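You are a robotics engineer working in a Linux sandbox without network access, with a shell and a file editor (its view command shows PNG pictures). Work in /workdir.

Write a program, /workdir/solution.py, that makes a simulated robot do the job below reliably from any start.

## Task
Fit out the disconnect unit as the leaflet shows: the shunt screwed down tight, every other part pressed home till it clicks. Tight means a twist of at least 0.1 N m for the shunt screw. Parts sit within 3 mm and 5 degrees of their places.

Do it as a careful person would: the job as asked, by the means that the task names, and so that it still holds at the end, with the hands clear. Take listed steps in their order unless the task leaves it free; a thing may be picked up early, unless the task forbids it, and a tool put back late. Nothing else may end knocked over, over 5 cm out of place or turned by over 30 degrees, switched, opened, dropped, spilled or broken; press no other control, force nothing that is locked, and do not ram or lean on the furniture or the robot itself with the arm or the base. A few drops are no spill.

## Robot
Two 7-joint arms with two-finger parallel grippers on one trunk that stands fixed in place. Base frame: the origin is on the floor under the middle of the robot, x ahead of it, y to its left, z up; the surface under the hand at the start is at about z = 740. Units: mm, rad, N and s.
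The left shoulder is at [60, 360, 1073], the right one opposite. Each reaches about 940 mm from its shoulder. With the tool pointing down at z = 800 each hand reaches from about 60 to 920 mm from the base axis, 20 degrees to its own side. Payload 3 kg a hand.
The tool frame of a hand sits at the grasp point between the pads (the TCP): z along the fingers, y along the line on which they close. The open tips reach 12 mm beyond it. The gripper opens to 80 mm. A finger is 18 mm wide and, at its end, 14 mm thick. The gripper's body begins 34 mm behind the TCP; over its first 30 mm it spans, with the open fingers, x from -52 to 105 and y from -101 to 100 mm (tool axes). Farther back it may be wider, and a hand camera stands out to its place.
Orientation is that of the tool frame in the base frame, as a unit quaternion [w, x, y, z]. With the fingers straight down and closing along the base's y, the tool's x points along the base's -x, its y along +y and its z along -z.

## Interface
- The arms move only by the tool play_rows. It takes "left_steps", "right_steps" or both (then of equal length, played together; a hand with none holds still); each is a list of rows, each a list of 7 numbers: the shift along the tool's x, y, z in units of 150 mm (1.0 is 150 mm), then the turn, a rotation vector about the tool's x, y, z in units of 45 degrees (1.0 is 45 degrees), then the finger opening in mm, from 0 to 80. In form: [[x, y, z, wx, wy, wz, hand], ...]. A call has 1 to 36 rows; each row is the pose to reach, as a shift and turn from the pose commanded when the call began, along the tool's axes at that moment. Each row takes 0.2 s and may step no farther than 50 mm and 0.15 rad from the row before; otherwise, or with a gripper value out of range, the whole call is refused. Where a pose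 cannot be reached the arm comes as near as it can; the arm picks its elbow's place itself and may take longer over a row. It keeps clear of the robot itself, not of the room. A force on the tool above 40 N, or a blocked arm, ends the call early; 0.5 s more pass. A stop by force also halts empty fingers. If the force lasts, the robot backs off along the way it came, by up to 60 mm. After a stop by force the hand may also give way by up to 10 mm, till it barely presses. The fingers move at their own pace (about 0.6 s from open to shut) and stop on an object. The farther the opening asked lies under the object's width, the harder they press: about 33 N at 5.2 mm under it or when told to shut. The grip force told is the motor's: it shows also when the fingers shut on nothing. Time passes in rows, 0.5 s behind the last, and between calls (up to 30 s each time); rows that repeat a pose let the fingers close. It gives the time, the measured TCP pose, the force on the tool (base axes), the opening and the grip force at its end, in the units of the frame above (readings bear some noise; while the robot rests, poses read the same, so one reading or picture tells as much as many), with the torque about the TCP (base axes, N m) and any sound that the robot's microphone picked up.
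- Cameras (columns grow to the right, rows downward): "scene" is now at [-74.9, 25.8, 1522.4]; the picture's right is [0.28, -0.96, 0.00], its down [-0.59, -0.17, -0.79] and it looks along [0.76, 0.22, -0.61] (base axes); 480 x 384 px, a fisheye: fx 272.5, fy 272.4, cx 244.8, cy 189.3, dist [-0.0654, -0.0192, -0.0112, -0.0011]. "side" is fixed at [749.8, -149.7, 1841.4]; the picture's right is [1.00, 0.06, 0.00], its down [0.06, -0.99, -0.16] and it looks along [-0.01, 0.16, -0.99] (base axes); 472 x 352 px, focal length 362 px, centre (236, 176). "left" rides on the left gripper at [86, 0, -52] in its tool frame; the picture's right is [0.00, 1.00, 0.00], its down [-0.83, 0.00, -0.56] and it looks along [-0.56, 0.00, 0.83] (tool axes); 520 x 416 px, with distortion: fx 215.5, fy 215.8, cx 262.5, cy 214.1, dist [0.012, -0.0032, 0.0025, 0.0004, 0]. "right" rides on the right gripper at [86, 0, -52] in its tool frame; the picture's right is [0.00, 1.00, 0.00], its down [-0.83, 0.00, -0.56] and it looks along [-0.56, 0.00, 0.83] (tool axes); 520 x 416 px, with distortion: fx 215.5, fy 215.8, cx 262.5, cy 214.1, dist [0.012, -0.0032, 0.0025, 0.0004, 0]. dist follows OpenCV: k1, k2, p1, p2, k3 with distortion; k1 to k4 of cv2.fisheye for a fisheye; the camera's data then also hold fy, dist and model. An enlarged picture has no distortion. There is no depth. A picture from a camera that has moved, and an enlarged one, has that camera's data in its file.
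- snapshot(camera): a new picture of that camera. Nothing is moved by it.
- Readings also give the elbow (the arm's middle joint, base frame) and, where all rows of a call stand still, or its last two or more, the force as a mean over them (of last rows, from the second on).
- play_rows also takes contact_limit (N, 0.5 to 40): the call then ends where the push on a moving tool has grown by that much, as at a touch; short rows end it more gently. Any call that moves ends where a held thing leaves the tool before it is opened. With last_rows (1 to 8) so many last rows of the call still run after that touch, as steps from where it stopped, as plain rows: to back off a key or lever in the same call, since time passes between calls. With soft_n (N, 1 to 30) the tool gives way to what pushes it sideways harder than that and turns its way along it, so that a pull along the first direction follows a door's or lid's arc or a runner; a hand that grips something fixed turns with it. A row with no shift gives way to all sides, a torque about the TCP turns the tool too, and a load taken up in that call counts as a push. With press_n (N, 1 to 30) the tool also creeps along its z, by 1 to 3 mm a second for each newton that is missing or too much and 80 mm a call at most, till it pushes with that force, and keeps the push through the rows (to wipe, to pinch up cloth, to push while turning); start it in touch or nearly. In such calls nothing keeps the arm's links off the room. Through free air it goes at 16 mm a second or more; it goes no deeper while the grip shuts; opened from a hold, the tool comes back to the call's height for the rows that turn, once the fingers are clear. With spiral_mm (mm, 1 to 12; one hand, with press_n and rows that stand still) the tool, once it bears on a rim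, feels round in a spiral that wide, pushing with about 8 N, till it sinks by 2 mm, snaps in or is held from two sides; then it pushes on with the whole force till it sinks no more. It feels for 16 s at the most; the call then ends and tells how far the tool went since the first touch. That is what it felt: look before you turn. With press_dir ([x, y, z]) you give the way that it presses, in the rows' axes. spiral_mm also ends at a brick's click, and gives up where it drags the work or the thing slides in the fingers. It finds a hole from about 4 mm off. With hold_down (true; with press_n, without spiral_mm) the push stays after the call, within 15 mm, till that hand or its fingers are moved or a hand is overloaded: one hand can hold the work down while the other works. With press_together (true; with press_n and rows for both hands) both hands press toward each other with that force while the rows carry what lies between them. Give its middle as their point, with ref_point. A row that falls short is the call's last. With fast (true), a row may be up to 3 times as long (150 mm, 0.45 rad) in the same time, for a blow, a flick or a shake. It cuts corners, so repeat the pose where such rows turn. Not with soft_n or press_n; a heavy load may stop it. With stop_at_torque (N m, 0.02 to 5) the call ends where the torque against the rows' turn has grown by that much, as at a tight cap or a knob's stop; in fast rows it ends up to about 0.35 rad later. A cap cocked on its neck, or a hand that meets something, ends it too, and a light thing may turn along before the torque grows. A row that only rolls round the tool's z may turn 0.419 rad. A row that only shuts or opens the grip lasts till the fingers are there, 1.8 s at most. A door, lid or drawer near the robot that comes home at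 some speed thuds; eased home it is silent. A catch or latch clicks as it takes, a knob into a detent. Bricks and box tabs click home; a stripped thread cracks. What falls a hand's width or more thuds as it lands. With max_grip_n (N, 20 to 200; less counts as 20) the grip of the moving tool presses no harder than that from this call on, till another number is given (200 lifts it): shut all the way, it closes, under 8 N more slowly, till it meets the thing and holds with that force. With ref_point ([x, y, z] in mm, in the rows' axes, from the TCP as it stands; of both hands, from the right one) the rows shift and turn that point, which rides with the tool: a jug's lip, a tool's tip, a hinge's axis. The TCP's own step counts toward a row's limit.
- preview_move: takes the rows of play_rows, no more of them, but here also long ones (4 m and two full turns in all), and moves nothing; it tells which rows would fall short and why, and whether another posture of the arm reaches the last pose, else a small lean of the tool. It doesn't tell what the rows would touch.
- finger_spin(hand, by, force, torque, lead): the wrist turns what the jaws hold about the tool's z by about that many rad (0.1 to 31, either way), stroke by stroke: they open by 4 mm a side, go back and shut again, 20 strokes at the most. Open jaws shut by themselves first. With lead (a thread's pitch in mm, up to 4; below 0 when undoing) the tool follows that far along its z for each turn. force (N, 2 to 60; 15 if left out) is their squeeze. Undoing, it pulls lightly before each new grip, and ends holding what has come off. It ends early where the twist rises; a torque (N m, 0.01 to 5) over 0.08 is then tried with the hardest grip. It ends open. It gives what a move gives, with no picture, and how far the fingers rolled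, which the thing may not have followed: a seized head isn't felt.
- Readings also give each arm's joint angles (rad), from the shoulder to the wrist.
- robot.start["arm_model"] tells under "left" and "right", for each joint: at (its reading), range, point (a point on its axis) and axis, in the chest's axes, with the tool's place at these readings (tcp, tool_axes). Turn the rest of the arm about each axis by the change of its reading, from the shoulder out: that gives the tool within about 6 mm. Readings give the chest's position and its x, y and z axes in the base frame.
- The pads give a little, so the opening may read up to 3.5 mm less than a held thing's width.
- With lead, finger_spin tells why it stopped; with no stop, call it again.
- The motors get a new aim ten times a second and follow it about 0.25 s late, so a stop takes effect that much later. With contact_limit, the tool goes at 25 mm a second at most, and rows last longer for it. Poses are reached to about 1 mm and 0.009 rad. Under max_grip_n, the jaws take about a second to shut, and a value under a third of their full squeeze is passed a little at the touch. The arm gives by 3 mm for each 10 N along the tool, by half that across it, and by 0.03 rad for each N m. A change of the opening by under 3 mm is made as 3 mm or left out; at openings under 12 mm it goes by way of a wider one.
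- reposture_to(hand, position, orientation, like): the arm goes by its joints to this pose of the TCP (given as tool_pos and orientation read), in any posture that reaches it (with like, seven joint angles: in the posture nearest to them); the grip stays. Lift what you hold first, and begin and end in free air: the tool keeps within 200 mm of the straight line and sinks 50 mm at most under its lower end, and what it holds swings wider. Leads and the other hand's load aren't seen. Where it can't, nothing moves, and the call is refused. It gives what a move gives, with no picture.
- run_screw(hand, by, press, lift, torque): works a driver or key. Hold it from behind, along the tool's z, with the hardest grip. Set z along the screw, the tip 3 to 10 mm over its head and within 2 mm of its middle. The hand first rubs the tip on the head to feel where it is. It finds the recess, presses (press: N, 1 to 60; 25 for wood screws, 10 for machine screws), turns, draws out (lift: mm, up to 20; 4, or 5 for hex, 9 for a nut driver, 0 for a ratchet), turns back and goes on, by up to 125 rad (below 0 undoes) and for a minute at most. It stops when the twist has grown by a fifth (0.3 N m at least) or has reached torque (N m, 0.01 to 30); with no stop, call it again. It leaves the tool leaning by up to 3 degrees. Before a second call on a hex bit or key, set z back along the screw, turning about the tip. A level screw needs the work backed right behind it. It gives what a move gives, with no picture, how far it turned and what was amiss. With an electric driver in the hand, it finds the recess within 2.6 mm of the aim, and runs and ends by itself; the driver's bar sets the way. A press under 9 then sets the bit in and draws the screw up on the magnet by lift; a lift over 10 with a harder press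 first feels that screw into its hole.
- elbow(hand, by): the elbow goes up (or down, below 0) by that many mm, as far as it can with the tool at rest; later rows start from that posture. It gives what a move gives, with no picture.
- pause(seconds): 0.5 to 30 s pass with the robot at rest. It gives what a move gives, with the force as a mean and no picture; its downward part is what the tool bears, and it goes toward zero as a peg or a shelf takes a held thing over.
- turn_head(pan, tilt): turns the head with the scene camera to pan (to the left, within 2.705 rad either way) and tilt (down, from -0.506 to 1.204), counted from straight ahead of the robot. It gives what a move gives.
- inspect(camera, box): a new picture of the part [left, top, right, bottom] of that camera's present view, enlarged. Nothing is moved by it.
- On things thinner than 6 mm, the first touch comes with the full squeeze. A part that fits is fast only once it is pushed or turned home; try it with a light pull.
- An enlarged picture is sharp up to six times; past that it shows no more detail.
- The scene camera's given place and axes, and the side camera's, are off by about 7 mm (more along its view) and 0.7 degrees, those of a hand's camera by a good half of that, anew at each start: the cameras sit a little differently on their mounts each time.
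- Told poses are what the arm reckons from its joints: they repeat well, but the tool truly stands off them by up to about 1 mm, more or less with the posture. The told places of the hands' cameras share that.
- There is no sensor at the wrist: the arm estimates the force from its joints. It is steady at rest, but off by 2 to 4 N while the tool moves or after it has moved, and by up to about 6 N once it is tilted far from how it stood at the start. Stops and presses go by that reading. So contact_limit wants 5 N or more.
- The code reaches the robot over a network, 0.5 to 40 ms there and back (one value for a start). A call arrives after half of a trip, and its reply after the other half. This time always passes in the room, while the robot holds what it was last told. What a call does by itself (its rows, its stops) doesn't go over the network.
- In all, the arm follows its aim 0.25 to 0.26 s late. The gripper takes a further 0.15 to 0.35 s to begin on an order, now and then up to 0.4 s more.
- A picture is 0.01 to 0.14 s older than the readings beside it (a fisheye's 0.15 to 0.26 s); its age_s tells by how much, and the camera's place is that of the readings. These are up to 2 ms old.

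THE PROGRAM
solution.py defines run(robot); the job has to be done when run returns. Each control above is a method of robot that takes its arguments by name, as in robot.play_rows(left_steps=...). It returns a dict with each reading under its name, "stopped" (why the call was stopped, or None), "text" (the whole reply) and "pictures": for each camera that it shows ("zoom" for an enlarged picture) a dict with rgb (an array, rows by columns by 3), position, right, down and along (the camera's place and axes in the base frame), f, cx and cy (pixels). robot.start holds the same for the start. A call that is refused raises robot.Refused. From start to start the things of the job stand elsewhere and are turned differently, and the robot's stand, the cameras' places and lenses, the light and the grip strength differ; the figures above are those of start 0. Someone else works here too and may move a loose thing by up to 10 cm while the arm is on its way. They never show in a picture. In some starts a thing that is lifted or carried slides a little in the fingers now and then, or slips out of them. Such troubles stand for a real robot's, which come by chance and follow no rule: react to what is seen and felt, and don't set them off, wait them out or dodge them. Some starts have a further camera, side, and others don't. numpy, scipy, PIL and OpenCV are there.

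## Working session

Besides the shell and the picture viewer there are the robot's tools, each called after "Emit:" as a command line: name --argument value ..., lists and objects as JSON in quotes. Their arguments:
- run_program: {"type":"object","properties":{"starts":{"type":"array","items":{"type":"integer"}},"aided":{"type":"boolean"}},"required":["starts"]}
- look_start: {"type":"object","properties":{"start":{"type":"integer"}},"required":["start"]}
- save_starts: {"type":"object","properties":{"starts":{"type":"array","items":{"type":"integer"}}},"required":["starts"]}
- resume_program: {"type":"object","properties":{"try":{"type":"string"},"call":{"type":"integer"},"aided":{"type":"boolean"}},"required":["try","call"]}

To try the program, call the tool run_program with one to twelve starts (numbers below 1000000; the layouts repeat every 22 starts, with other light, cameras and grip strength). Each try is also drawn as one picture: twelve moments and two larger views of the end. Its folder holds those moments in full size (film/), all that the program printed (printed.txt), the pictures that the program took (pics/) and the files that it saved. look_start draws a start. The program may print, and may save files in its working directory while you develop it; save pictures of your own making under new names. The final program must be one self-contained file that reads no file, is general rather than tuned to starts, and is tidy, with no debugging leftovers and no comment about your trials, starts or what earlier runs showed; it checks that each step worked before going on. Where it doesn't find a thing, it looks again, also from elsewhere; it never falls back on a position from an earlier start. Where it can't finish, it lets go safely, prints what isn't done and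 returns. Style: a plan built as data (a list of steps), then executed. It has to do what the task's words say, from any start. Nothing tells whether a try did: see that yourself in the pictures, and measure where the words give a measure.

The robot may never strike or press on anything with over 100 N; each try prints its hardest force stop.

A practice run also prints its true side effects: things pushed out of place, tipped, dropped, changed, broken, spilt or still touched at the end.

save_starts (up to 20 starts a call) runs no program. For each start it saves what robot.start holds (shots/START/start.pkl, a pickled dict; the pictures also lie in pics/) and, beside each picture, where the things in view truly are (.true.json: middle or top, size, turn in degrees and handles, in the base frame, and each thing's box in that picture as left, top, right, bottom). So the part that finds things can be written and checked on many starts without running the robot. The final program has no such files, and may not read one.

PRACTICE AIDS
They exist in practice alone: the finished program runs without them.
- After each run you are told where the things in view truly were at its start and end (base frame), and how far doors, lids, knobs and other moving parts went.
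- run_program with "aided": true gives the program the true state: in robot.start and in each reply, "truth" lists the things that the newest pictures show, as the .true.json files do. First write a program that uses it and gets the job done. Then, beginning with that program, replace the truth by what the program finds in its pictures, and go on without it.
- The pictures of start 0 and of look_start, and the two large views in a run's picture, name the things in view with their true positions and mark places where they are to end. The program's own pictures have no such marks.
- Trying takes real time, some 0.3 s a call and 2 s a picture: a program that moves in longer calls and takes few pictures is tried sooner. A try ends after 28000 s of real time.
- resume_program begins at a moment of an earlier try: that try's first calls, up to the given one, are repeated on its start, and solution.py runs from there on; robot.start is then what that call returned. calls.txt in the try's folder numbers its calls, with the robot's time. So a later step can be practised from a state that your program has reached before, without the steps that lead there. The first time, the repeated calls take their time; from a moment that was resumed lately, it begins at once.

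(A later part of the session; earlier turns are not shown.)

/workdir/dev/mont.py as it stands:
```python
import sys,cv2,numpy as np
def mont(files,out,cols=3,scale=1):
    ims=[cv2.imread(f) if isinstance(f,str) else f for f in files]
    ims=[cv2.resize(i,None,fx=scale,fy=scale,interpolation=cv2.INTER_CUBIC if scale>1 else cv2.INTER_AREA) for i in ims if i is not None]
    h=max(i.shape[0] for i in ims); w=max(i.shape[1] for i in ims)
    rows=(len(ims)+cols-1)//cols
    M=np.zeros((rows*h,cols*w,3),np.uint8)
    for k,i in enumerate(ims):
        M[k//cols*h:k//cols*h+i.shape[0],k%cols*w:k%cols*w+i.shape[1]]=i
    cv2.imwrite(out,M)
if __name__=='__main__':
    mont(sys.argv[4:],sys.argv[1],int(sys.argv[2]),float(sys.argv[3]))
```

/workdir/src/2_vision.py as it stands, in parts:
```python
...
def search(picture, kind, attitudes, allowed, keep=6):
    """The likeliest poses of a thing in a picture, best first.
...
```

Emit:
run_program --starts '[3,4,7,8]'

```text
start 3: the program ran to its end; ended at 635 s after 411 calls; force stops 0; side effects: none; picture: runs/024_start3/film.png
truly, at the start (base frame, mm): copper shunt middle [902.0, -275.0, 750.0], turned -111.0 degrees; shunt screw middle [748.0, -362.0, 762.0], turned -92.0 degrees; shunt screw middle [747.0, -392.0, 762.0], turned -92.0 degrees; cartridge fuse middle [751.0, -300.0, 771.0], turned -92.0 degrees; precharge resistor middle [693.0, 200.0, 761.0], turned -65.0 degrees; precharge relay middle [616.0, 369.0, 765.0], turned -65.0 degrees; heater relay middle [637.0, 324.0, 765.0], turned -65.0 degrees; large blade fuse middle [657.0, 280.0, 763.0], turned -65.0 degrees; large blade fuse middle [671.0, 249.0, 763.0], turned -65.0 degrees; clear cover middle [888.0, 248.0,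 776.0], turned -88.0 degrees; service plug middle [745.0, -438.0, 771.0], turned -92.0 degrees; relay holder middle [657.0, 280.0, 749.0], turned -65.0 degrees; fuse holder middle [748.0, -362.0, 755.0], turned -92.0 degrees; electric cross screwdriver middle [859.0, -423.0, 899.0], turned -54.0 degrees
truly, at the end (base frame, mm): copper shunt middle [733.0, -56.0, 797.0], turned -90.0 degrees; shunt screw middle [733.0, -81.0, 791.0], turned 152.0 degrees; cartridge fuse middle [770.0, -60.0, 793.0], turned -90.0 degrees; precharge resistor middle [807.0, -75.0, 790.0], turned -90.0 degrees; precharge relay middle [800.0, 38.0, 796.0], turned -90.0 degrees; heater relay middle [800.0, -8.0, 797.0], turned -90.0 degrees; large blade fuse middle [742.0, 42.0, 793.0], turned -90.0 degrees; large blade fuse middle [742.0, 12.0, 793.0], turned -90.0 degrees; clear cover middle [770.0, -50.0, 806.0], turned -90.0 degrees; service plug middle [769.0, -134.0, 826.0], turned 90.0 degrees; relay holder middle [656.0, 280.0, 749.0], turned -65.0 degrees
truly, parts that move: electric cross screwdriver shaft turns from 0 (shut) to 360 (open) degrees: -0 at the start, -3884.9 to -0 on the way, -3884.9 at the end; way bar (green end pushed in: it drives in; red: o slides from -5 (shut) to 5 (open) mm: 5 at the start, 5 to 5 on the way, 5 at the end
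The unit is fitted out.

start 4: the program ran to its end; ended at 177 s after 129 calls; force stops 2, the hardest at 40 N; side effects: none; picture: runs/024_start4/film.png
truly, at the start (base frame, mm): copper shunt middle [887.0, -227.0, 750.0], turned -101.0 degrees; shunt screw middle [767.0, -332.0, 762.0], turned -86.0 degrees; shunt screw middle [769.0, -362.0, 762.0], turned -86.0 degrees; cartridge fuse middle [763.0, -270.0, 771.0], turned -86.0 degrees; precharge resistor middle [688.0, 152.0, 761.0], turned -94.0 degrees; precharge relay middle [701.0, 337.0, 765.0], turned -94.0 degrees; heater relay middle [698.0, 287.0, 765.0], turned -94.0 degrees; large blade fuse middle [694.0, 240.0, 763.0], turned -94.0 degrees; large blade fuse middle [692.0, 206.0, 763.0], turned -94.0 degrees; clear cover middle [851.0, 300.0, 776.0], turned -88.0 degrees; service plug middle [772.0, -408.0, 771.0], turned -86.0 degrees; fuse holder middle [767.0, -332.0, 755.0], turned -86.0 degrees; electric cross screwdriver middle [912.0, -335.0, 899.0], turned -91.0 degrees; relay holder middle [694.0, 240.0, 749.0], turned -94.0 degrees; way bar (green end pushed in: it drives in; red: o middle [907.0, -335.0, 848.0], slid to 5.0 (shut -5.0, open 5.0); electric cross screwdriver shaft middle [912.0, -335.0, 795.0], turned to -0.0 degrees (shut 0.0, open 360.0)
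truly, at the end (base frame, mm): copper shunt middle [733.0, -56.0, 798.0], turned -90.0 degrees; shunt screw middle [702.0, -284.0, 748.0], turned -25.0 degrees; shunt screw middle [769.0, -362.0, 762.0], turned -87.0 degrees; cartridge fuse middle [763.0, -270.0, 771.0], turned -86.0 degrees; precharge resistor middle [688.0, 152.0, 761.0], turned -94.0 degrees; precharge relay middle [701.0, 337.0, 765.0], turned -94.0 degrees; heater relay middle [698.0, 287.0, 765.0], turned -94.0 degrees; large blade fuse middle [694.0, 240.0, 763.0], turned -94.0 degrees; large blade fuse middle [692.0, 206.0, 763.0], turned -94.0 degrees; clear cover middle [851.0, 300.0, 776.0], turned -88.0 degrees; service plug middle [772.0, -408.0, 771.0], turned -86.0 degrees
truly, parts that move: way bar (green end pushed in: it drives in; red: o slides from -5 (shut) to 5 (open) mm: 5 at the start, 5 to 5 on the way, 5 at the end; electric cross screwdriver shaft turns from 0 (shut) to 360 (open) degrees: -0 at the start, -0 to -0 on the way, -0 at the end
stand the second screw in the shunt: the screw 2 is not seen between the jaws
stand the second screw in the shunt: the screw 2 is not seen between the jaws
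stand the second screw in the shunt: the screw 2 is not seen between the jaws
stand the second screw in the shunt: the screw 2 is not seen between the jaws
Not done: stand the second screw in the shunt; tighten the first screw; tighten the second screw; put the driver back; press the resistor home; press the cartridge fuse home; press the white relay home; press the orange relay home; press the blue fuse home; press the red fuse home; press the cover home; press the service plug home
clear the hands: the right arm was stopped: stopped in row 6 (right hand): the held thing left the tool; the commanded pose is now the measured one

start 7: the program ran to its end; ended at 649 s after 434 calls; force stops 0; side effects: none; picture: runs/024_start7/film.png
truly, at the start (base frame, mm): copper shunt middle [899.0, -178.0, 750.0], turned -75.0 degrees; shunt screw middle [658.0, -235.0, 762.0], turned -64.0 degrees; shunt screw middle [671.0, -262.0, 762.0], turned -64.0 degrees; cartridge fuse middle [631.0, -179.0, 771.0], turned -64.0 degrees; precharge resistor middle [716.0, 184.0, 761.0], turned -86.0 degrees; precharge relay middle [702.0, 370.0, 765.0], turned -86.0 degrees; heater relay middle [706.0, 320.0, 765.0], turned -86.0 degrees; large blade fuse middle [710.0, 272.0, 763.0], turned -86.0 degrees; large blade fuse middle [712.0, 238.0, 763.0], turned -86.0 degrees; clear cover middle [843.0, 243.0, 776.0], turned -80.0 degrees; service plug middle [691.0, -303.0, 771.0], turned -64.0 degrees; relay holder middle [710.0, 272.0, 749.0], turned -86.0 degrees; fuse holder middle [658.0, -235.0, 755.0], turned -64.0 degrees; electric cross screwdriver middle [873.0, -377.0, 899.0], turned -97.0 degrees; way bar (green end pushed in: it drives in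; red: o middle [868.0, -377.0, 848.0], slid to 5.0 (shut -5.0, open 5.0)
truly, at the end (base frame, mm): copper shunt middle [733.0, -56.0, 797.0], turned -90.0 degrees; shunt screw middle [733.0, -81.0, 791.0], turned -163.0 degrees; cartridge fuse middle [770.0, -60.0, 793.0], turned -90.0 degrees; precharge resistor middle [807.0, -75.0, 790.0], turned -90.0 degrees; precharge relay middle [800.0, 38.0, 796.0], turned -90.0 degrees; heater relay middle [799.0, -8.0, 797.0], turned -90.0 degrees; large blade fuse middle [742.0, 42.0, 793.0], turned -90.0 degrees; large blade fuse middle [742.0, 12.0, 793.0], turned -90.0 degrees; clear cover middle [770.0, -50.0, 806.0], turned -90.0 degrees; service plug middle [769.0, -134.0, 826.0], turned 90.0 degrees; fuse holder middle [658.0, -235.0, 755.0], turned -64.0 degrees
truly, parts that move: way bar (green end pushed in: it drives in; red: o slides from -5 (shut) to 5 (open) mm: 5 at the start, 5 to 5 on the way, 5 at the end; electric cross screwdriver shaft turns from 0 (shut) to 360 (open) degrees: -0 at the start, -3858 to -0 on the way, -3858 at the end
put the driver back: the driver does not sink into its block
The unit is fitted out.

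start 8: the program ran to its end; ended at 617 s after 452 calls; force stops 0; side effects: none; picture: runs/024_start8/film.png
truly, at the start (base frame, mm): copper shunt middle [869.0, -256.0, 750.0], turned -60.0 degrees; shunt screw middle [634.0, -314.0, 762.0], turned -112.0 degrees; shunt screw middle [623.0, -342.0, 762.0], turned -112.0 degrees; cartridge fuse middle [658.0, -257.0, 771.0], turned -112.0 degrees; precharge resistor middle [708.0, 174.0, 761.0], turned -89.0 degrees; precharge relay middle [706.0, 360.0, 765.0], turned -89.0 degrees; heater relay middle [706.0, 310.0, 765.0], turned -89.0 degrees; large blade fuse middle [707.0, 262.0, 763.0], turned -89.0 degrees; large blade fuse middle [708.0, 228.0, 763.0], turned -89.0 degrees; clear cover middle [850.0, 296.0, 776.0], turned -97.0 degrees; service plug middle [606.0, -385.0, 771.0], turned -112.0 degrees; relay holder middle [707.0, 262.0, 749.0], turned -89.0 degrees; fuse holder middle [634.0, -314.0, 755.0], turned -112.0 degrees; electric cross screwdriver middle [846.0, -372.0, 899.0], turned -106.0 degrees; way bar (green end pushed in: it drives in; red: o middle [842.0, -371.0, 848.0], slid to 5.0 (shut -5.0, open 5.0); electric cross screwdriver shaft middle [847.0, -372.0, 795.0], turned to -0.0 degrees (shut 0.0, open 360.0)
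truly, at the end (base frame, mm): copper shunt middle [733.0, -56.0, 797.0], turned -90.0 degrees; shunt screw middle [733.0, -81.0, 791.0], turned -175.0 degrees; cartridge fuse middle [770.0, -60.0, 793.0], turned -90.0 degrees; precharge resistor middle [807.0, -76.0, 790.0], turned -90.0 degrees; precharge relay middle [800.0, 38.0, 796.0], turned -90.0 degrees; heater relay middle [800.0, -8.0, 796.0], turned -90.0 degrees; large blade fuse middle [742.0, 42.0, 793.0], turned -90.0 degrees; large blade fuse middle [742.0, 12.0, 793.0], turned -90.0 degrees; clear cover middle [770.0, -50.0, 806.0], turned -90.0 degrees; service plug middle [769.0, -134.0, 826.0], turned -90.0 degrees; fuse holder middle [634.0, -314.0, 755.0], turned -112.0 degrees; electric cross screwdriver middle [845.0, -371.0, 899.0], turned -106.0 degrees
truly, parts that move: way bar (green end pushed in: it drives in; red: o slides from -5 (shut) to 5 (open) mm: 5 at the start, 5 to 5 on the way, 5 at the end; electric cross screwdriver shaft turns from 0 (shut) to 360 (open) degrees: -0 at the start, -3886.6 to -0 on the way, -3886.6 at the end
lay the shunt in its nest: the right arm was stopped: stopped in row 3 (right hand): the held thing left the tool; the commanded pose is now the measured one
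The unit is fitted out.
```

```bash
cd /workdir && cat > dev/tr.sh <<'E'
#!/bin/bash
# tr.sh RUN PATTERN [N] [W] [all]: lines of the trace from the first match on (call lines only with all)
f=/workdir/runs/$1/trace.txt
ex="^  \[|^unit|^STATE|^spot"; [ -n "$5" ] && ex="^unit|^STATE|^spot"
awk -v p="$2" '$0~p{on=1} on' $f | grep -v -E "$ex" | sed -E 's/ +/ /g; s/\[ /[/g; s/play_rows //; s/stops so far[^/]*//; s/the force on the tool changed.*/touch/; s/; the commanded.*//' | cut -c1-${4:-140} | head -${3:-20}
E
dev/tr.sh 024_start4 "first screw" 40 150 all | sed -n '1,40p'; echo; dev/tr.sh 024_start8 "lay the shunt" 34 150 all
```

```text
== stand the first screw in the shunt
 [85] 119.3 r p[764.8, -332.7, 819.7] F[0.8, -0.9, -1.4] o20.4 g0.0 
measured screw 1 [2.1 1.54 0.15 0. -0. -0.15] 0.7 k005
seen screw 1 [2.1 1.54 0.15 0. -0. -0.15] tool [766.03 -331.18 774.65 -0. 180. 135.43] 11
 [87] 120.2 r p[767.7, -331.8, 800.0] F[3.2, 1.4, 0.3] o20.4 g0.1 
 [88] 120.9 r p[766.1, -331.8, 799.3] F[0.3, -0.1, 1.8] o20.4 g0.1 
 [89] 122.8 r {'contact_limit': 10} p[766.3, -330.4, 774.5] F[-0.5, 0.8, 1.7] o20.5 g0.2 
 [90] 124.0 r p[766.2, -330.4, 774.6] F[0.8, 0.5, 1.6] o9.6 g39.3 
 [91] 125.1 r p[765.8, -330.8, 791.0] F[1.8, 1.6, 2.0] o9.6 g38.7 
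 [92] 126.0 r p[765.9, -331.2, 821.0] F[0.5, 0.7, 1.3] o9.6 g38.8 
in hand screw 1 [-0.98 -0.21 1.61 0.12 -3.7 0. ] 0.91 k006
 [94] 129.8 r p[733.9, -81.1, 846.5] F[0.6, -1.2, 1.8] o9.6 g39.4 
in hand screw 1 [0.47 -0.2 -1.12 0.02 1.12 0. ] 0.92 k007
 [97] 131.4 r p[733.0, -80.3, 824.1] F[1.8, 0.4, 1.0] o9.6 g38.5 
 [98] 132.1 r p[733.2, -80.6, 824.3] F[2.1, -0.5, 0.9] o9.6 g39.7 
 [99] 132.8 r p[734.0, -81.0, 824.4] F[0.5, 0.0, 1.3] o9.6 g39.0 
 [100] 133.6 r p[733.9, -81.8, 824.4] F[0.7, 0.9, 1.0] o9.6 g38.9 
 [101] 135.2 r {'contact_limit': 7.0} p[734.4, -81.3, 814.8] F[1.9, 1.3, 0.6] o9.6 g39.6 / stopped in row 5 (right hand): touch
lowered [0.91 -0.32 6.66] [1.9 1.3 0.6]
 [102] 136.7 r {'press_n': 8, 'press_dir': [0.04, 0.18, 0.98]} p[733.8, -81.3, 814.5] F[1.9, 0.6, 8.6] o9.5 g38.7 
laid screw 1 {} [0.36 -0.32 6.35]
 [103] 141.6 r {'press_n': 8, 'press_dir': [0.04, 0.19, 0.98], 'spiral_mm': 2.5} p[733.1, -78.7, 809.0] F[-0.4, -0.6, 0.1] o9.0 g39.3 the right tool w
laid screw 1 {'spiral_mm': 2.5} [-0.29 2.21 0.85]
 [104] 143.0 r p[733.6, -78.9, 809.8] F[1.9, 1.8, 2.2] o13.8 g0.1 
 [105] 144.1 r p[733.2, -79.5, 829.6] F[1.1, -1.0, 0.5] o14.0 g0.2 
 [106] 144.8 r p[732.3, -79.7, 853.6] F[0.0, -0.8, 0.6] o14.0 g0.0 
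== stand the second screw in the shunt
 [107] 151.1 r p[766.4, -363.3, 818.5] F[1.1, -0.3, 1.6] o20.0 g0.1 
measured screw 2 [2.23 0.78 0.1 0. -0. 0.08] 0.69 k009
seen screw 2 [2.23 0.78 0.1 0. -0. 0.08] tool [767.97 -361.57 774.6 -0. -177. 135.79] 11
 [109] 151.9 r p[768.9, -361.9, 799.5] F[0.7, 1.8, 1.8] o20.0 g0.1 
 [110] 153.8 r {'contact_limit': 10} p[768.7, -362.3, 774.9] F[-1.5, -0.3, 3.3] o20.0 g0.2 
 [111] 155.2 r p[768.7, -362.4, 774.9] F[-0.9, -0.7, 3.5] o15.1 g38.9 
 [112] 156.4 r p[768.7, -362.2, 791.3] F[-0.2, 0.5, 0.6] o15.1 g39.0 
 [113] 157.3 r p[768.3, -362.2, 821.0] F[0.9, 0.4, 1.1] o15.1 g38.9 
in hand screw 2 [-0.24 0.62 7.37 -2.03 0.14 44.94] 0.42 k010
TROUBLE 1 the screw 2 is not seen between the jaws at ['lay_in', 'fetch', 'look_in_hand'] call 114
 [115] 159.0 l p[439.7, 419.9, 1090.5] F[0.6, 1.6, 1.1] o75.7 g0.0 
 [116] 160.2 r p[768.5, -362.3, 821.1] F[1.0, 0.5, 1.4] o15.1 g38.9 
== stand the second screw in the shunt

== lay the shunt in its nest
 [90] 88.4 l p[439.8, 420.4, 1090.5] F[2.9, -1.8, -0.2] o75.6 g0.0 
 [91] 94.2 r p[871.7, -254.3, 805.3] F[-1.6, 0.9, -1.9] o27.3 g0.0 
measured shunt [0.9 3.41 -0.03 0.01 -0.03 -0.15] 1.0 k001
seen shunt [0.9 3.41 -0.03 0.01 -0.03 -0.15] tool [868.08 -255.05 760.7 0. -150.03 120.12] 18
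 [93] 95.0 r p[868.4, -254.9, 785.1] F[-1.6, 1.5, -0.6] o27.3 g0.0 
 [94] 96.9 r {'contact_limit': 10} p[868.3, -254.9, 760.6] F[-1.5, 1.0, -0.2] o27.3 g0.1 
 [95] 98.2 r p[868.3, -254.9, 760.6] F[-1.5, 1.2, 0.3] o17.7 g30.7 
 [96] 99.4 r p[868.5, -254.6, 777.7] F[-0.6, 1.2, -2.9] o17.7 g30.8 
 [97] 100.3 r p[868.4, -254.6, 806.8] F[-1.2, -0.1, -3.3] o17.7 g31.5 
in hand shunt [0.07 -0.17 -0.11 0. -0.1 0.04] 0.99 k002
 [99] 104.0 r p[733.1, -54.4, 834.0] F[-0.5, 1.3, -2.2] o17.7 g30.4 
in hand shunt [-0.01 -0.01 -0. 0.03 -0.06 -0.05] 0.99 k003
 [102] 105.0 r p[734.1, -54.7, 812.4] F[0.4, 1.5, -2.0] o17.7 g31.5 
 [103] 105.9 r {'contact_limit': 7.0} p[733.7, -53.9, 808.4] F[0.1, 0.7, -0.4] o17.7 g30.8 
lowered [-0.2 0.53 -0.71] [0.1 0.7 -0.4]
 [104] 107.0 r p[733.5, -53.8, 806.5] F[-5.4, 0.7, 0.0] o26.0 g19.6 
 [105] 108.3 r p[734.0, -54.9, 826.3] F[-0.6, 2.1, -1.1] o22.9 g0.1 stopped in row 3 (right hand): the held thing left the tool
TROUBLE 1 the right arm was stopped: stopped in row 3 (right hand): the held thing left the tool
 [106] 109.4 l p[440.3, 420.6, 1090.4] F[3.6, 0.0, 0.6] o75.6 g0.2 
 [107] 110.5 r p[734.1, -54.5, 825.9] F[-0.4, 2.0, -0.9] o22.9 g0.2 
 [108] 112.3 r p[734.6, -54.7, 861.3] F[-0.6, 1.4, -1.8] o22.9 g0.0 
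== lay the shunt in its nest
 [109] 116.3 r p[732.9, -55.8, 852.5] F[0.1, 0.6, -1.0] o34.7 g0.1 
measured shunt [0.41 0.55 -0.25 0.03 -0.04 -0.3 ] 0.71 k005
seen shunt [0.41 0.55 -0.25 0.03 -0.04 -0.3 ] tool [733.22 -55.76 807.34 -0. -179.97 179.85] 26
 [111] 117.1 r p[733.1, -55.3, 832.6] F[-1.4, 1.5, 0.8] o34.7 g0.1 
 [112] 119.0 r {'contact_limit': 10} p[733.4, -55.5, 807.5] F[0.2, 0.4, 2.5] o34.7 g0.0 
 [113] 120.4 r p[733.4, -55.5, 807.8] F[0.8, 0.2, 0.9] o25.4 g30.8 
 [114] 121.5 r p[733.8, -55.4, 823.6] F[-0.6, 0.1, -1.4] o25.4 g30.6 
 [115] 122.4 r p[733.2, -55.3, 853.3] F[-0.5, 1.2, -2.6] o25.4 g31.1 
in hand shunt [-0.46 -0.15 0.23 -0.09 0.14 0.01] 0.93 k006
 [117] 123.4 r p[733.5, -55.1, 833.2] F[-0.4, 1.4, -1.8] o25.4 g31.2 
in hand shunt [-0.23 -0. 0.04 -0.02 1.15 -0.04] 0.99 k007
```

View /workdir/runs/024_start3/film.png

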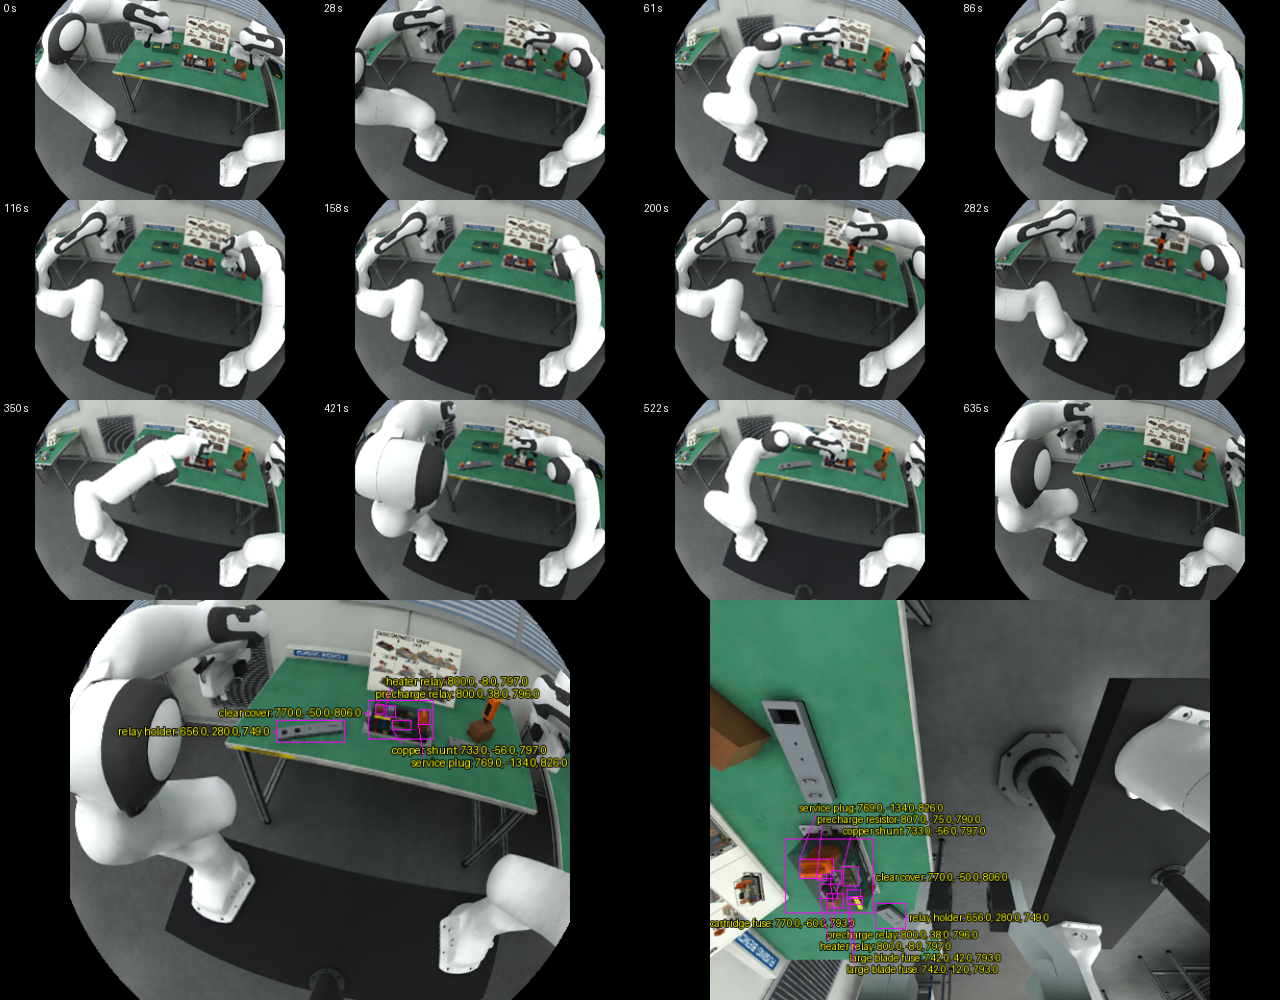

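```bash
cd /workdir && python3 dev/mont.py view/a.png 3 0.75 runs/024_start4/k005.jpg runs/024_start4/k006.jpg runs/024_start4/k007.jpg runs/024_start4/k008.jpg runs/024_start4/k009.jpg runs/024_start4/k010.jpg; dev/tr.sh 024_start4 "lay the shunt" 24 150 all; grep -n "force stop\|40 N" runs/024_start4/trace.txt | head -3 | cut -c1-250
```

```text
== lay the shunt in its nest
 [63] 87.5 l p[439.7, 419.9, 1090.3] F[1.0, 1.5, -0.1] o75.7 g0.1 
 [64] 93.5 r p[884.2, -227.7, 806.8] F[0.6, 0.9, 0.5] o41.0 g0.1 
measured shunt [2.21 -1.5 -0.11 0.04 0.01 -0.04] 0.89 k001
seen shunt [2.21 -1.5 -0.11 0.04 0.01 -0.04] tool [885.8 -226.42 761.71 0.01 -156.03 148.6 ] 32
 [66] 94.4 r p[886.2, -225.6, 788.5] F[0.6, 3.3, 1.7] o41.0 g0.1 
 [67] 95.1 r p[885.5, -227.1, 784.5] F[1.0, 0.2, 2.2] o41.0 g0.1 
 [68] 95.8 r p[885.8, -226.2, 787.1] F[2.1, 1.4, 0.5] o41.0 g0.0 
 [69] 97.8 r {'contact_limit': 10} p[886.2, -226.1, 762.1] F[0.4, 1.7, 2.1] o41.0 g0.0 
 [70] 98.9 r p[886.1, -225.9, 762.7] F[0.5, 1.3, 4.9] o25.4 g38.6 / stopped in row 1 (right hand): the force on the tool passed its limit at 40 N (the
 [71] 100.0 r p[885.8, -226.6, 777.6] F[1.1, 0.2, -0.6] o25.4 g38.9 
 [72] 100.9 r p[885.8, -226.9, 808.0] F[2.4, 1.1, 0.0] o25.4 g38.7 
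in hand shunt [0.57 -0.3 1.09 -8.62 0.18 18.99] 0.99 k002
 [74] 105.5 r p[732.9, -54.8, 836.2] F[0.1, 0.6, 0.8] o25.4 g38.6 
in hand shunt [0.39 -0. 1.1 0.36 -3.47 -0.13] 0.97 k003
 [77] 106.5 r p[730.5, -55.5, 815.8] F[2.3, 2.5, 1.1] o25.4 g38.5 
 [78] 107.3 r p[730.5, -55.2, 815.0] F[2.4, 2.7, 2.0] o25.4 g39.2 
 [79] 108.5 r {'contact_limit': 7.0} p[730.6, -54.7, 813.3] F[0.2, 0.6, 0.8] o25.4 g39.3 / stopped in row 2 (right hand): touch
lowered [0.19 0.2 1.53] [0.2 0.6 0.8]
 [80] 110.0 r {'press_n': 8, 'press_dir': [-0.61, 0.08, 0.79]} p[730.1, -54.9, 811.5] F[0.5, -0.9, 6.1] o25.4 g39.1 
laid shunt {} [-0.31 -0.01 -0.27]
 [81] 111.6 r p[730.0, -54.9, 811.4] F[0.8, 1.1, 2.0] o30.4 g0.1 
 [82] 112.7 r p[729.8, -54.5, 829.4] F[1.3, 1.2, 1.1] o30.4 g0.1 
 [83] 113.4 r p[730.3, -55.8, 831.2] F[1.9, 1.3, 0.9] o30.4 g0.0 
66:  [70] 98.9 play_rows r  p[886.1, -225.9, 762.7] F[0.5, 1.3, 4.9] o25.4 g38.6 stops so far: 1, the hardest at 40 N / stopped in row 1 (right hand): the force on the tool passed its limit at 40 N (the readings are from after the stop); the commande
67:  [71] 100.0 play_rows r  p[885.8, -226.6, 777.6] F[1.1, 0.2, -0.6] o25.4 g38.9 stops so far: 1, the hardest at 40 N
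68:  [72] 100.9 play_rows r  p[885.8, -226.9, 808.0] F[2.4, 1.1, 0.0] o25.4 g38.7 stops so far: 1, the hardest at 40 N
```

View /workdir/view/a.png

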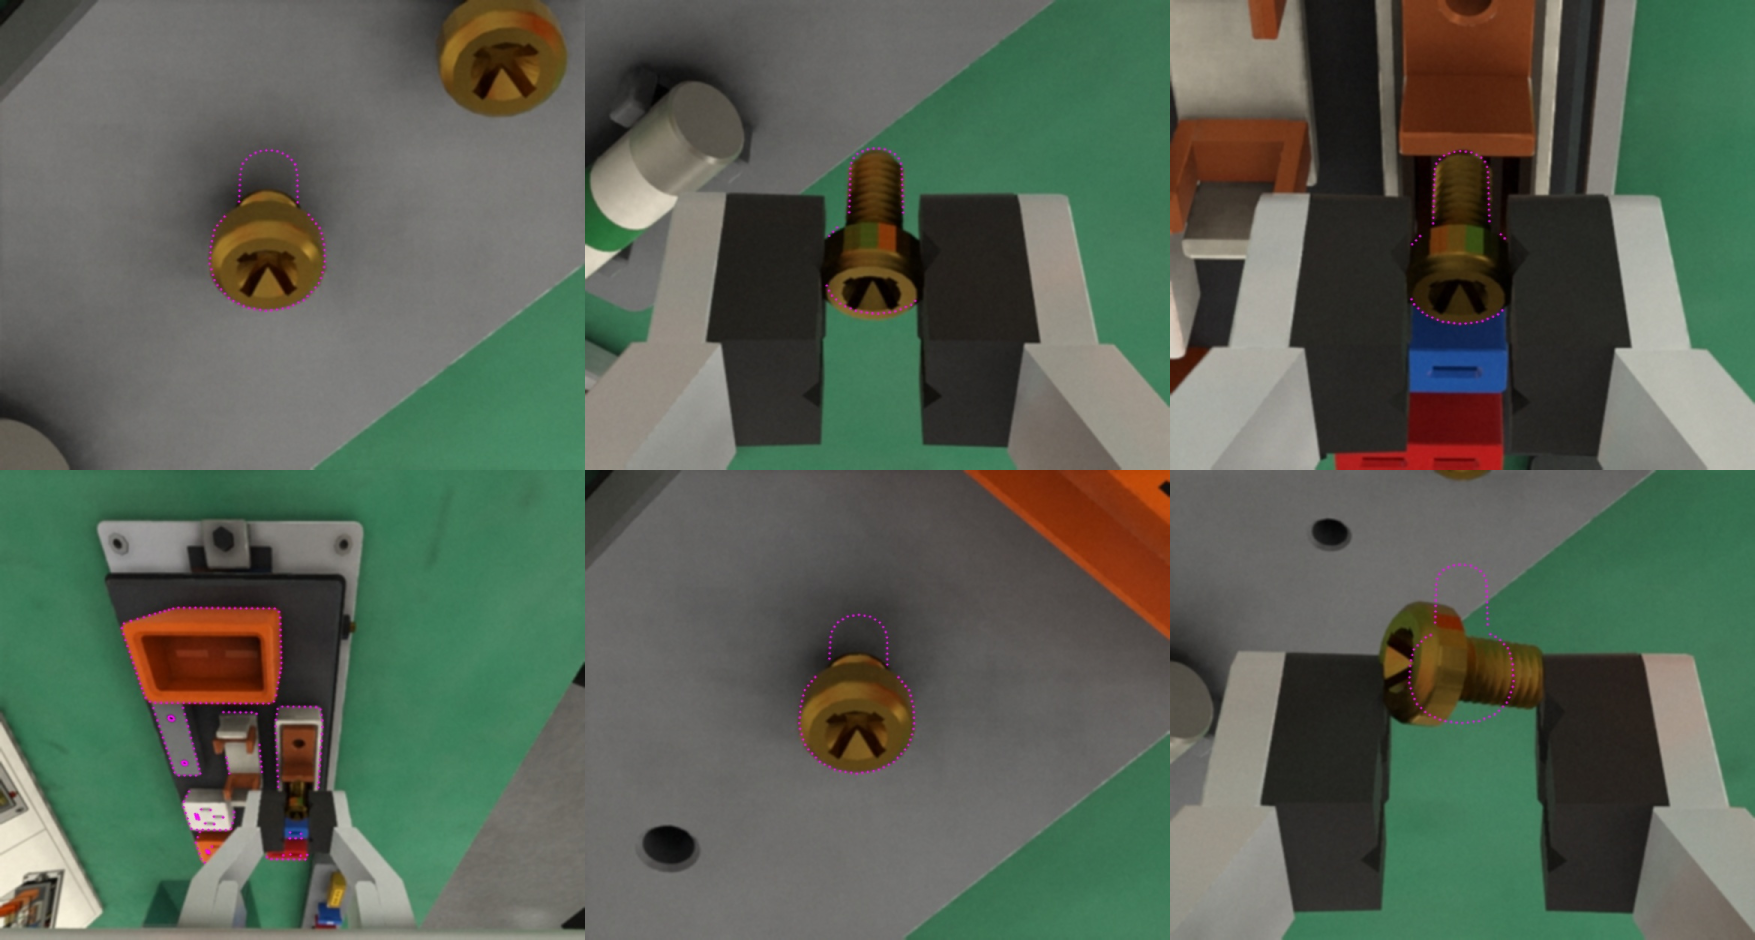

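```bash
cd /workdir && dev/tr.sh 024_start7 "put the driver" 60 150 all | tail -n +16 | head -28; for s in 3 4 7 8; do grep "^spot" runs/024_start$s/trace.txt | sed -E 's/spot (.*) \[.*\] /\1:/' | tr '\n' ' '; echo; done; for s in 3 7 8; do grep -E "^measured" runs/024_start$s/trace.txt | sed -E 's/measured (.*) \[.*\] (.*) k.*/\1:\2/' | tr '\n' ' '; echo; done
```

```text
 [185] 271.6 r p[648.1, -100.8, 1031.3] F[0.7, -0.3, 0.0] o42.2 g38.3 
 [186] 272.9 l p[648.4, -97.8, 961.1] F[1.5, 1.3, 1.4] o72.1 g0.1 
 [187] 274.1 l p[648.6, -52.7, 961.0] F[0.7, 0.8, -0.2] o72.1 g0.0 
 [188] 278.5 l p[439.3, 420.4, 1089.7] F[-0.2, 1.2, 0.7] o72.1 g0.0 
in hand driver [0.75 0.21 -0.06 0.28 -0.12 0.07] 0.96 k034
 [190] 281.7 r p[764.9, -387.4, 1043.5] F[0.8, -0.3, -3.2] o42.2 g37.7 
in hand driver [0.06 0.04 -0.01 0.03 -0.07 -0. ] 0.95 k035
measured block [9.07 3.73 0.34 -0.28 -0.01 -0.24] 0.96 k036
 [193] 283.5 r p[871.8, -377.4, 1043.5] F[0.9, -2.0, -3.3] o42.2 g38.2 
in hand driver [0. -0. 0. -0.01 0.01 -0.01] 0.95 k037
 [195] 284.5 r p[871.3, -378.0, 1021.7] F[0.7, -0.5, -2.9] o42.2 g38.1 
 [196] 285.3 r p[871.7, -376.7, 1021.9] F[0.4, -0.8, -2.5] o42.2 g37.4 
 [197] 286.0 r p[871.9, -376.7, 1021.7] F[0.6, -0.7, -2.4] o42.2 g38.4 
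 [198] 287.9 r {'contact_limit': 7.0} p[872.4, -377.1, 1006.6] F[0.5, -1.6, -1.6] o42.2 g37.7 stopped in row 7 (right hand): touch
lowered [0.2 -0.23 54.5 ] [0.5 -1.6 -1.6]
TROUBLE 1 the driver does not sink into its block at ['return_driver'] call 198
 [199] 289.0 l p[439.8, 420.4, 1089.8] F[0.1, 1.1, 0.9] o72.1 g0.1 
 [200] 290.2 r p[872.4, -376.7, 1007.2] F[0.1, -1.2, -2.0] o42.2 g37.9 
 [201] 291.9 r p[872.4, -376.7, 1041.2] F[1.7, -0.8, -4.0] o42.2 g37.9 
== put the driver back
in hand driver [0.03 0.01 0.01 -0.05 -0.07 -0.01] 0.96 k038
 [203] 293.8 r p[761.9, -377.1, 1043.5] F[1.0, -1.0, -2.5] o42.2 g37.9 
in hand driver [-0.02 0.01 0.01 -0.01 0.01 -0.01] 0.93 k039
measured block [0.01 -0.17 -0.2 -0.22 -0. -0.02] 0.75 k040
 [206] 295.6 r p[872.0, -376.4, 1043.5] F[0.1, -0.6, -3.5] o42.2 g38.1 
in hand driver [0.04 -0.01 0. -0.01 -0.02 -0.02] 0.96 k041
 [208] 296.6 r p[871.1, -376.8, 1020.8] F[1.2, -0.6, -1.7] o42.2 g38.2 
 [209] 301.2 r {'contact_limit': 7.0} p[871.9, -376.7, 952.9] F[0.7, -1.0, -1.6] o42.2 g38.2 stopped in row 18 (right hand): touch
unit:0.98 block:0.81 block:0.8 block:0.45 block:0.44 block:0.4 block:0.32 shunt:0.98 cartridge fuse:0.97 service plug:0.96 screw 1:0.75 screw 1:0.31 screw 1:0.26 screw 1:0.09 screw 1:0.29 screw 1:0.12 screw 2:0.84 screw 2:0.31 screw 2:0.27 screw 2:0.1 screw 2:0.28 screw 2:0.12 cover:0.8 cover:0.8 cover:0.62 cover:0.24 cover:0.12 cover:0.22 resistor:1.0 white relay:0.79 white relay:0.99 orange relay:0.98 blue fuse:0.97 red fuse:0.43 red fuse:0.41 red fuse:0.29 red fuse:0.17 red fuse:0.11 red fuse:0.11 red fuse:1.0 
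unit:0.98 block:0.76 block:0.4 block:0.41 block:0.25 block:0.77 block:0.12 shunt:0.99 cartridge fuse:0.95 service plug:0.97 screw 1:0.8 screw 1:0.5 screw 1:0.87 screw 2:0.8 screw 2:0.5 screw 2:0.47 screw 2:0.39 screw 2:0.2 screw 2:0.33 cover:0.86 resistor:1.01 white relay:1.01 orange relay:1.0 blue fuse:0.53 blue fuse:0.51 blue fuse:0.56 blue fuse:0.38 blue fuse:0.15 blue fuse:0.12 red fuse:1.0 blue fuse:0.16 blue fuse:0.11 blue fuse:0.07 blue fuse:1.0 
unit:0.98 block:0.79 block:0.26 block:0.39 block:0.31 block:0.4 block:0.31 shunt:1.0 cartridge fuse:0.13 cartridge fuse:0.14 cartridge fuse:0.95 service plug:1.01 screw 1:1.0 screw 2:1.0 cover:0.81 cover:0.79 cover:0.11 cover:0.17 cover:0.14 cover:0.14 resistor:0.91 white relay:0.99 orange relay:0.99 blue fuse:0.98 red fuse:0.41 red fuse:0.45 red fuse:0.21 red fuse:0.12 red fuse:0.34 red fuse:0.15 red fuse:0.13 red fuse:0.5 red fuse:0.5 red fuse:0.09 red fuse:0.14 red fuse:0.23 red fuse:0.92 
unit:0.97 block:0.73 block:0.73 block:0.37 block:0.4 block:0.17 block:0.4 shunt:1.0 cartridge fuse:0.14 cartridge fuse:0.16 cartridge fuse:0.19 cartridge fuse:0.15 cartridge fuse:0.94 service plug:0.77 service plug:0.17 service plug:0.41 service plug:0.36 service plug:0.26 service plug:0.39 screw 1:0.23 screw 1:0.76 screw 1:0.28 screw 1:0.21 screw 1:0.15 screw 1:0.27 screw 2:0.23 screw 2:1.0 cover:0.86 resistor:0.97 white relay:1.0 orange relay:0.99 blue fuse:0.54 blue fuse:0.51 blue fuse:0.46 blue fuse:0.18 blue fuse:0.1 blue fuse:0.14 red fuse:0.49 red fuse:0.28 red fuse:0.33 red fuse:0.48 red fuse:0.14 red fuse:0.15 blue fuse:0.19 blue fuse:0.19 blue fuse:0.06 blue fuse:0.09 blue fuse:0.18 blue fuse:0.07 red fuse:0.13 red fuse:1.0 blue fuse:0.17 blue fuse:0.36 blue fuse:0.37 blue fuse:0.14 blue fuse:0.25 blue fuse:0.23 blue fuse:0.24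 blue fuse:0.09 blue fuse:0.16 blue fuse:0.89 
shunt:1.0 shunt:1.0 screw 1:0.65 screw 1:0.74 screw 2:0.69 screw 2:0.71 driver:0.92 block:0.95 resistor:0.96 resistor:0.87 cartridge fuse:0.99 cartridge fuse:0.98 white relay:1.0 orange relay:1.0 blue fuse:0.98 red fuse:0.98 cover:0.85 service plug:0.97 service plug:0.98 
shunt:0.99 shunt:0.98 screw 1:0.68 screw 1:0.69 screw 2:0.69 screw 2:0.71 driver:0.9 driver:0.94 block:0.96 block:0.75 resistor:0.98 resistor:0.76 cartridge fuse:0.94 cartridge fuse:0.95 white relay:1.0 white relay:1.0 orange relay:1.0 orange relay:1.0 blue fuse:0.98 blue fuse:1.0 red fuse:1.0 red fuse:1.0 cover:0.84 service plug:0.98 service plug:0.98 
shunt:1.0 shunt:0.71 screw 1:0.69 screw 2:0.69 driver:0.96 block:0.96 resistor:0.97 resistor:0.78 cartridge fuse:0.93 white relay:0.98 orange relay:1.0 blue fuse:0.97 red fuse:0.99 cover:0.85 service plug:0.97 
```

```bash
cd /workdir && for s in 3 7 8; do echo "-- $s"; grep -E "^(lowered|pressed|laid|==)" runs/024_start$s/trace.txt | python3 -c "
import sys,re,numpy as np
o=''
for l in sys.stdin:
    if l.startswith('=='): o+='\n'+l[3:].strip()[-24:]+': '; continue
    v=np.array(re.search(r'\[(.*?)\]',l)[1].split(),float)
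    o+=l[0:2]+('%.1f,%.1f,%.1f'%tuple(v))+(('/c'+l.split()[-1]) if l[0]=='p' else '')+' '
print('\n'.join(x for x in o.split('\n') if 'lo' in x[24:] or ': lo' in x))"; done
```

```text
-- 3
ay the shunt in its nest: lo0.3,-0.3,0.2 
first screw in the shunt: lo-0.3,0.5,-0.2 
econd screw in the shunt: lo-0.9,-0.0,1.0 
put the driver back: lo0.2,-0.5,1.5 
press the resistor home: lo1.0,-0.7,1.1 lo-0.1,-0.1,8.6 pr-0.0,-0.9,7.8/c0 pr-0.2,-0.8,1.4/c1 
 the cartridge fuse home: lo-0.1,-1.1,9.5 pr0.1,-0.9,8.7/c0 pr-0.2,-1.0,3.8/c1 
ess the white relay home: lo-0.4,0.0,10.3 pr-0.6,0.0,6.2/c0 pr-0.6,0.0,1.2/c1 
ss the orange relay home: lo0.1,-0.3,6.7 pr0.1,-0.3,6.3/c0 pr-0.1,-0.3,1.1/c1 
press the blue fuse home: lo0.4,-0.2,7.2 pr0.3,-0.1,7.1/c0 pr0.0,-0.3,1.9/c1 
press the red fuse home: lo0.7,-0.2,7.8 pr0.5,-0.0,7.7/c0 pr0.3,-0.4,2.0/c1 
press the cover home: lo-0.1,-0.5,2.2 pr-0.4,-0.4,1.8/c0 pr0.3,-0.7,0.5/c1 
ss the service plug home: lo0.4,0.0,15.3 pr-0.3,-0.1,9.5/c0 pr-0.3,0.1,3.2/c1 
-- 7
ay the shunt in its nest: lo0.2,0.3,1.5 
first screw in the shunt: lo-0.4,0.2,0.5 
econd screw in the shunt: lo-0.2,0.6,0.2 
put the driver back: lo0.2,-0.2,54.5 
put the driver back: lo0.1,0.1,1.0 
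press the resistor home: lo-0.2,-1.0,2.1 lo-0.0,-0.5,7.7 pr-0.1,-0.6,5.9/c0 pr0.1,-0.7,1.3/c1 
 the cartridge fuse home: lo-0.0,-0.7,9.0 pr-0.1,-1.0,8.7/c0 pr-0.1,-0.7,3.8/c1 
ess the white relay home: lo0.5,0.4,7.6 pr0.4,0.5,6.8/c0 pr0.2,0.6,1.9/c1 
ss the orange relay home: lo0.0,-0.6,7.5 pr-0.0,-0.5,6.7/c0 pr-0.1,-0.6,1.1/c1 
press the blue fuse home: lo0.3,0.4,8.7 pr0.2,0.2,6.8/c0 pr0.1,0.2,1.1/c1 
press the red fuse home: lo0.6,0.1,8.8 pr0.5,0.2,7.2/c0 pr0.2,-0.1,1.6/c1 
press the cover home: lo0.3,-0.1,2.4 pr0.2,-0.2,2.3/c0 pr0.9,-0.9,1.1/c1 
ss the service plug home: lo0.8,-0.3,16.6 pr-0.7,-0.2,9.8/c0 pr-0.5,-0.4,3.7/c1 
-- 8
ay the shunt in its nest: lo-0.2,0.5,-0.7 
ay the shunt in its nest: lo-0.1,-0.0,1.2 
first screw in the shunt: lo0.2,0.4,-0.4 
econd screw in the shunt: lo-0.0,0.3,-0.9 
put the driver back: lo1.1,0.1,1.4 
press the resistor home: lo0.4,0.2,0.5 lo-0.1,0.2,6.8 pr-0.2,-0.0,6.1/c0 pr-0.3,-0.1,0.8/c1 
 the cartridge fuse home: lo0.1,-1.3,10.7 pr0.1,-1.3,10.6/c0 pr-0.0,-1.0,2.2/c1 
ess the white relay home: lo-0.2,-0.2,7.3 pr-0.3,-0.3,6.7/c0 pr-0.2,-0.1,1.7/c1 
ss the orange relay home: lo-0.0,-0.5,6.4 pr-0.1,-0.5,6.3/c0 pr-0.1,-0.2,0.7/c1 
press the blue fuse home: lo0.7,-0.3,9.4 pr0.3,-0.2,7.2/c0 pr-0.3,-0.2,1.4/c1 
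press the red fuse home: lo0.7,-0.0,7.4 pr0.6,-0.0,7.3/c0 pr0.2,-0.1,1.9/c1 
press the cover home: lo0.1,-1.2,1.6 pr0.0,-0.8,1.4/c0 pr0.8,-1.2,0.1/c1 
ss the service plug home: lo0.2,0.2,16.1 pr-0.3,-0.1,9.3/c0 pr-0.3,0.1,3.6/c1 
```

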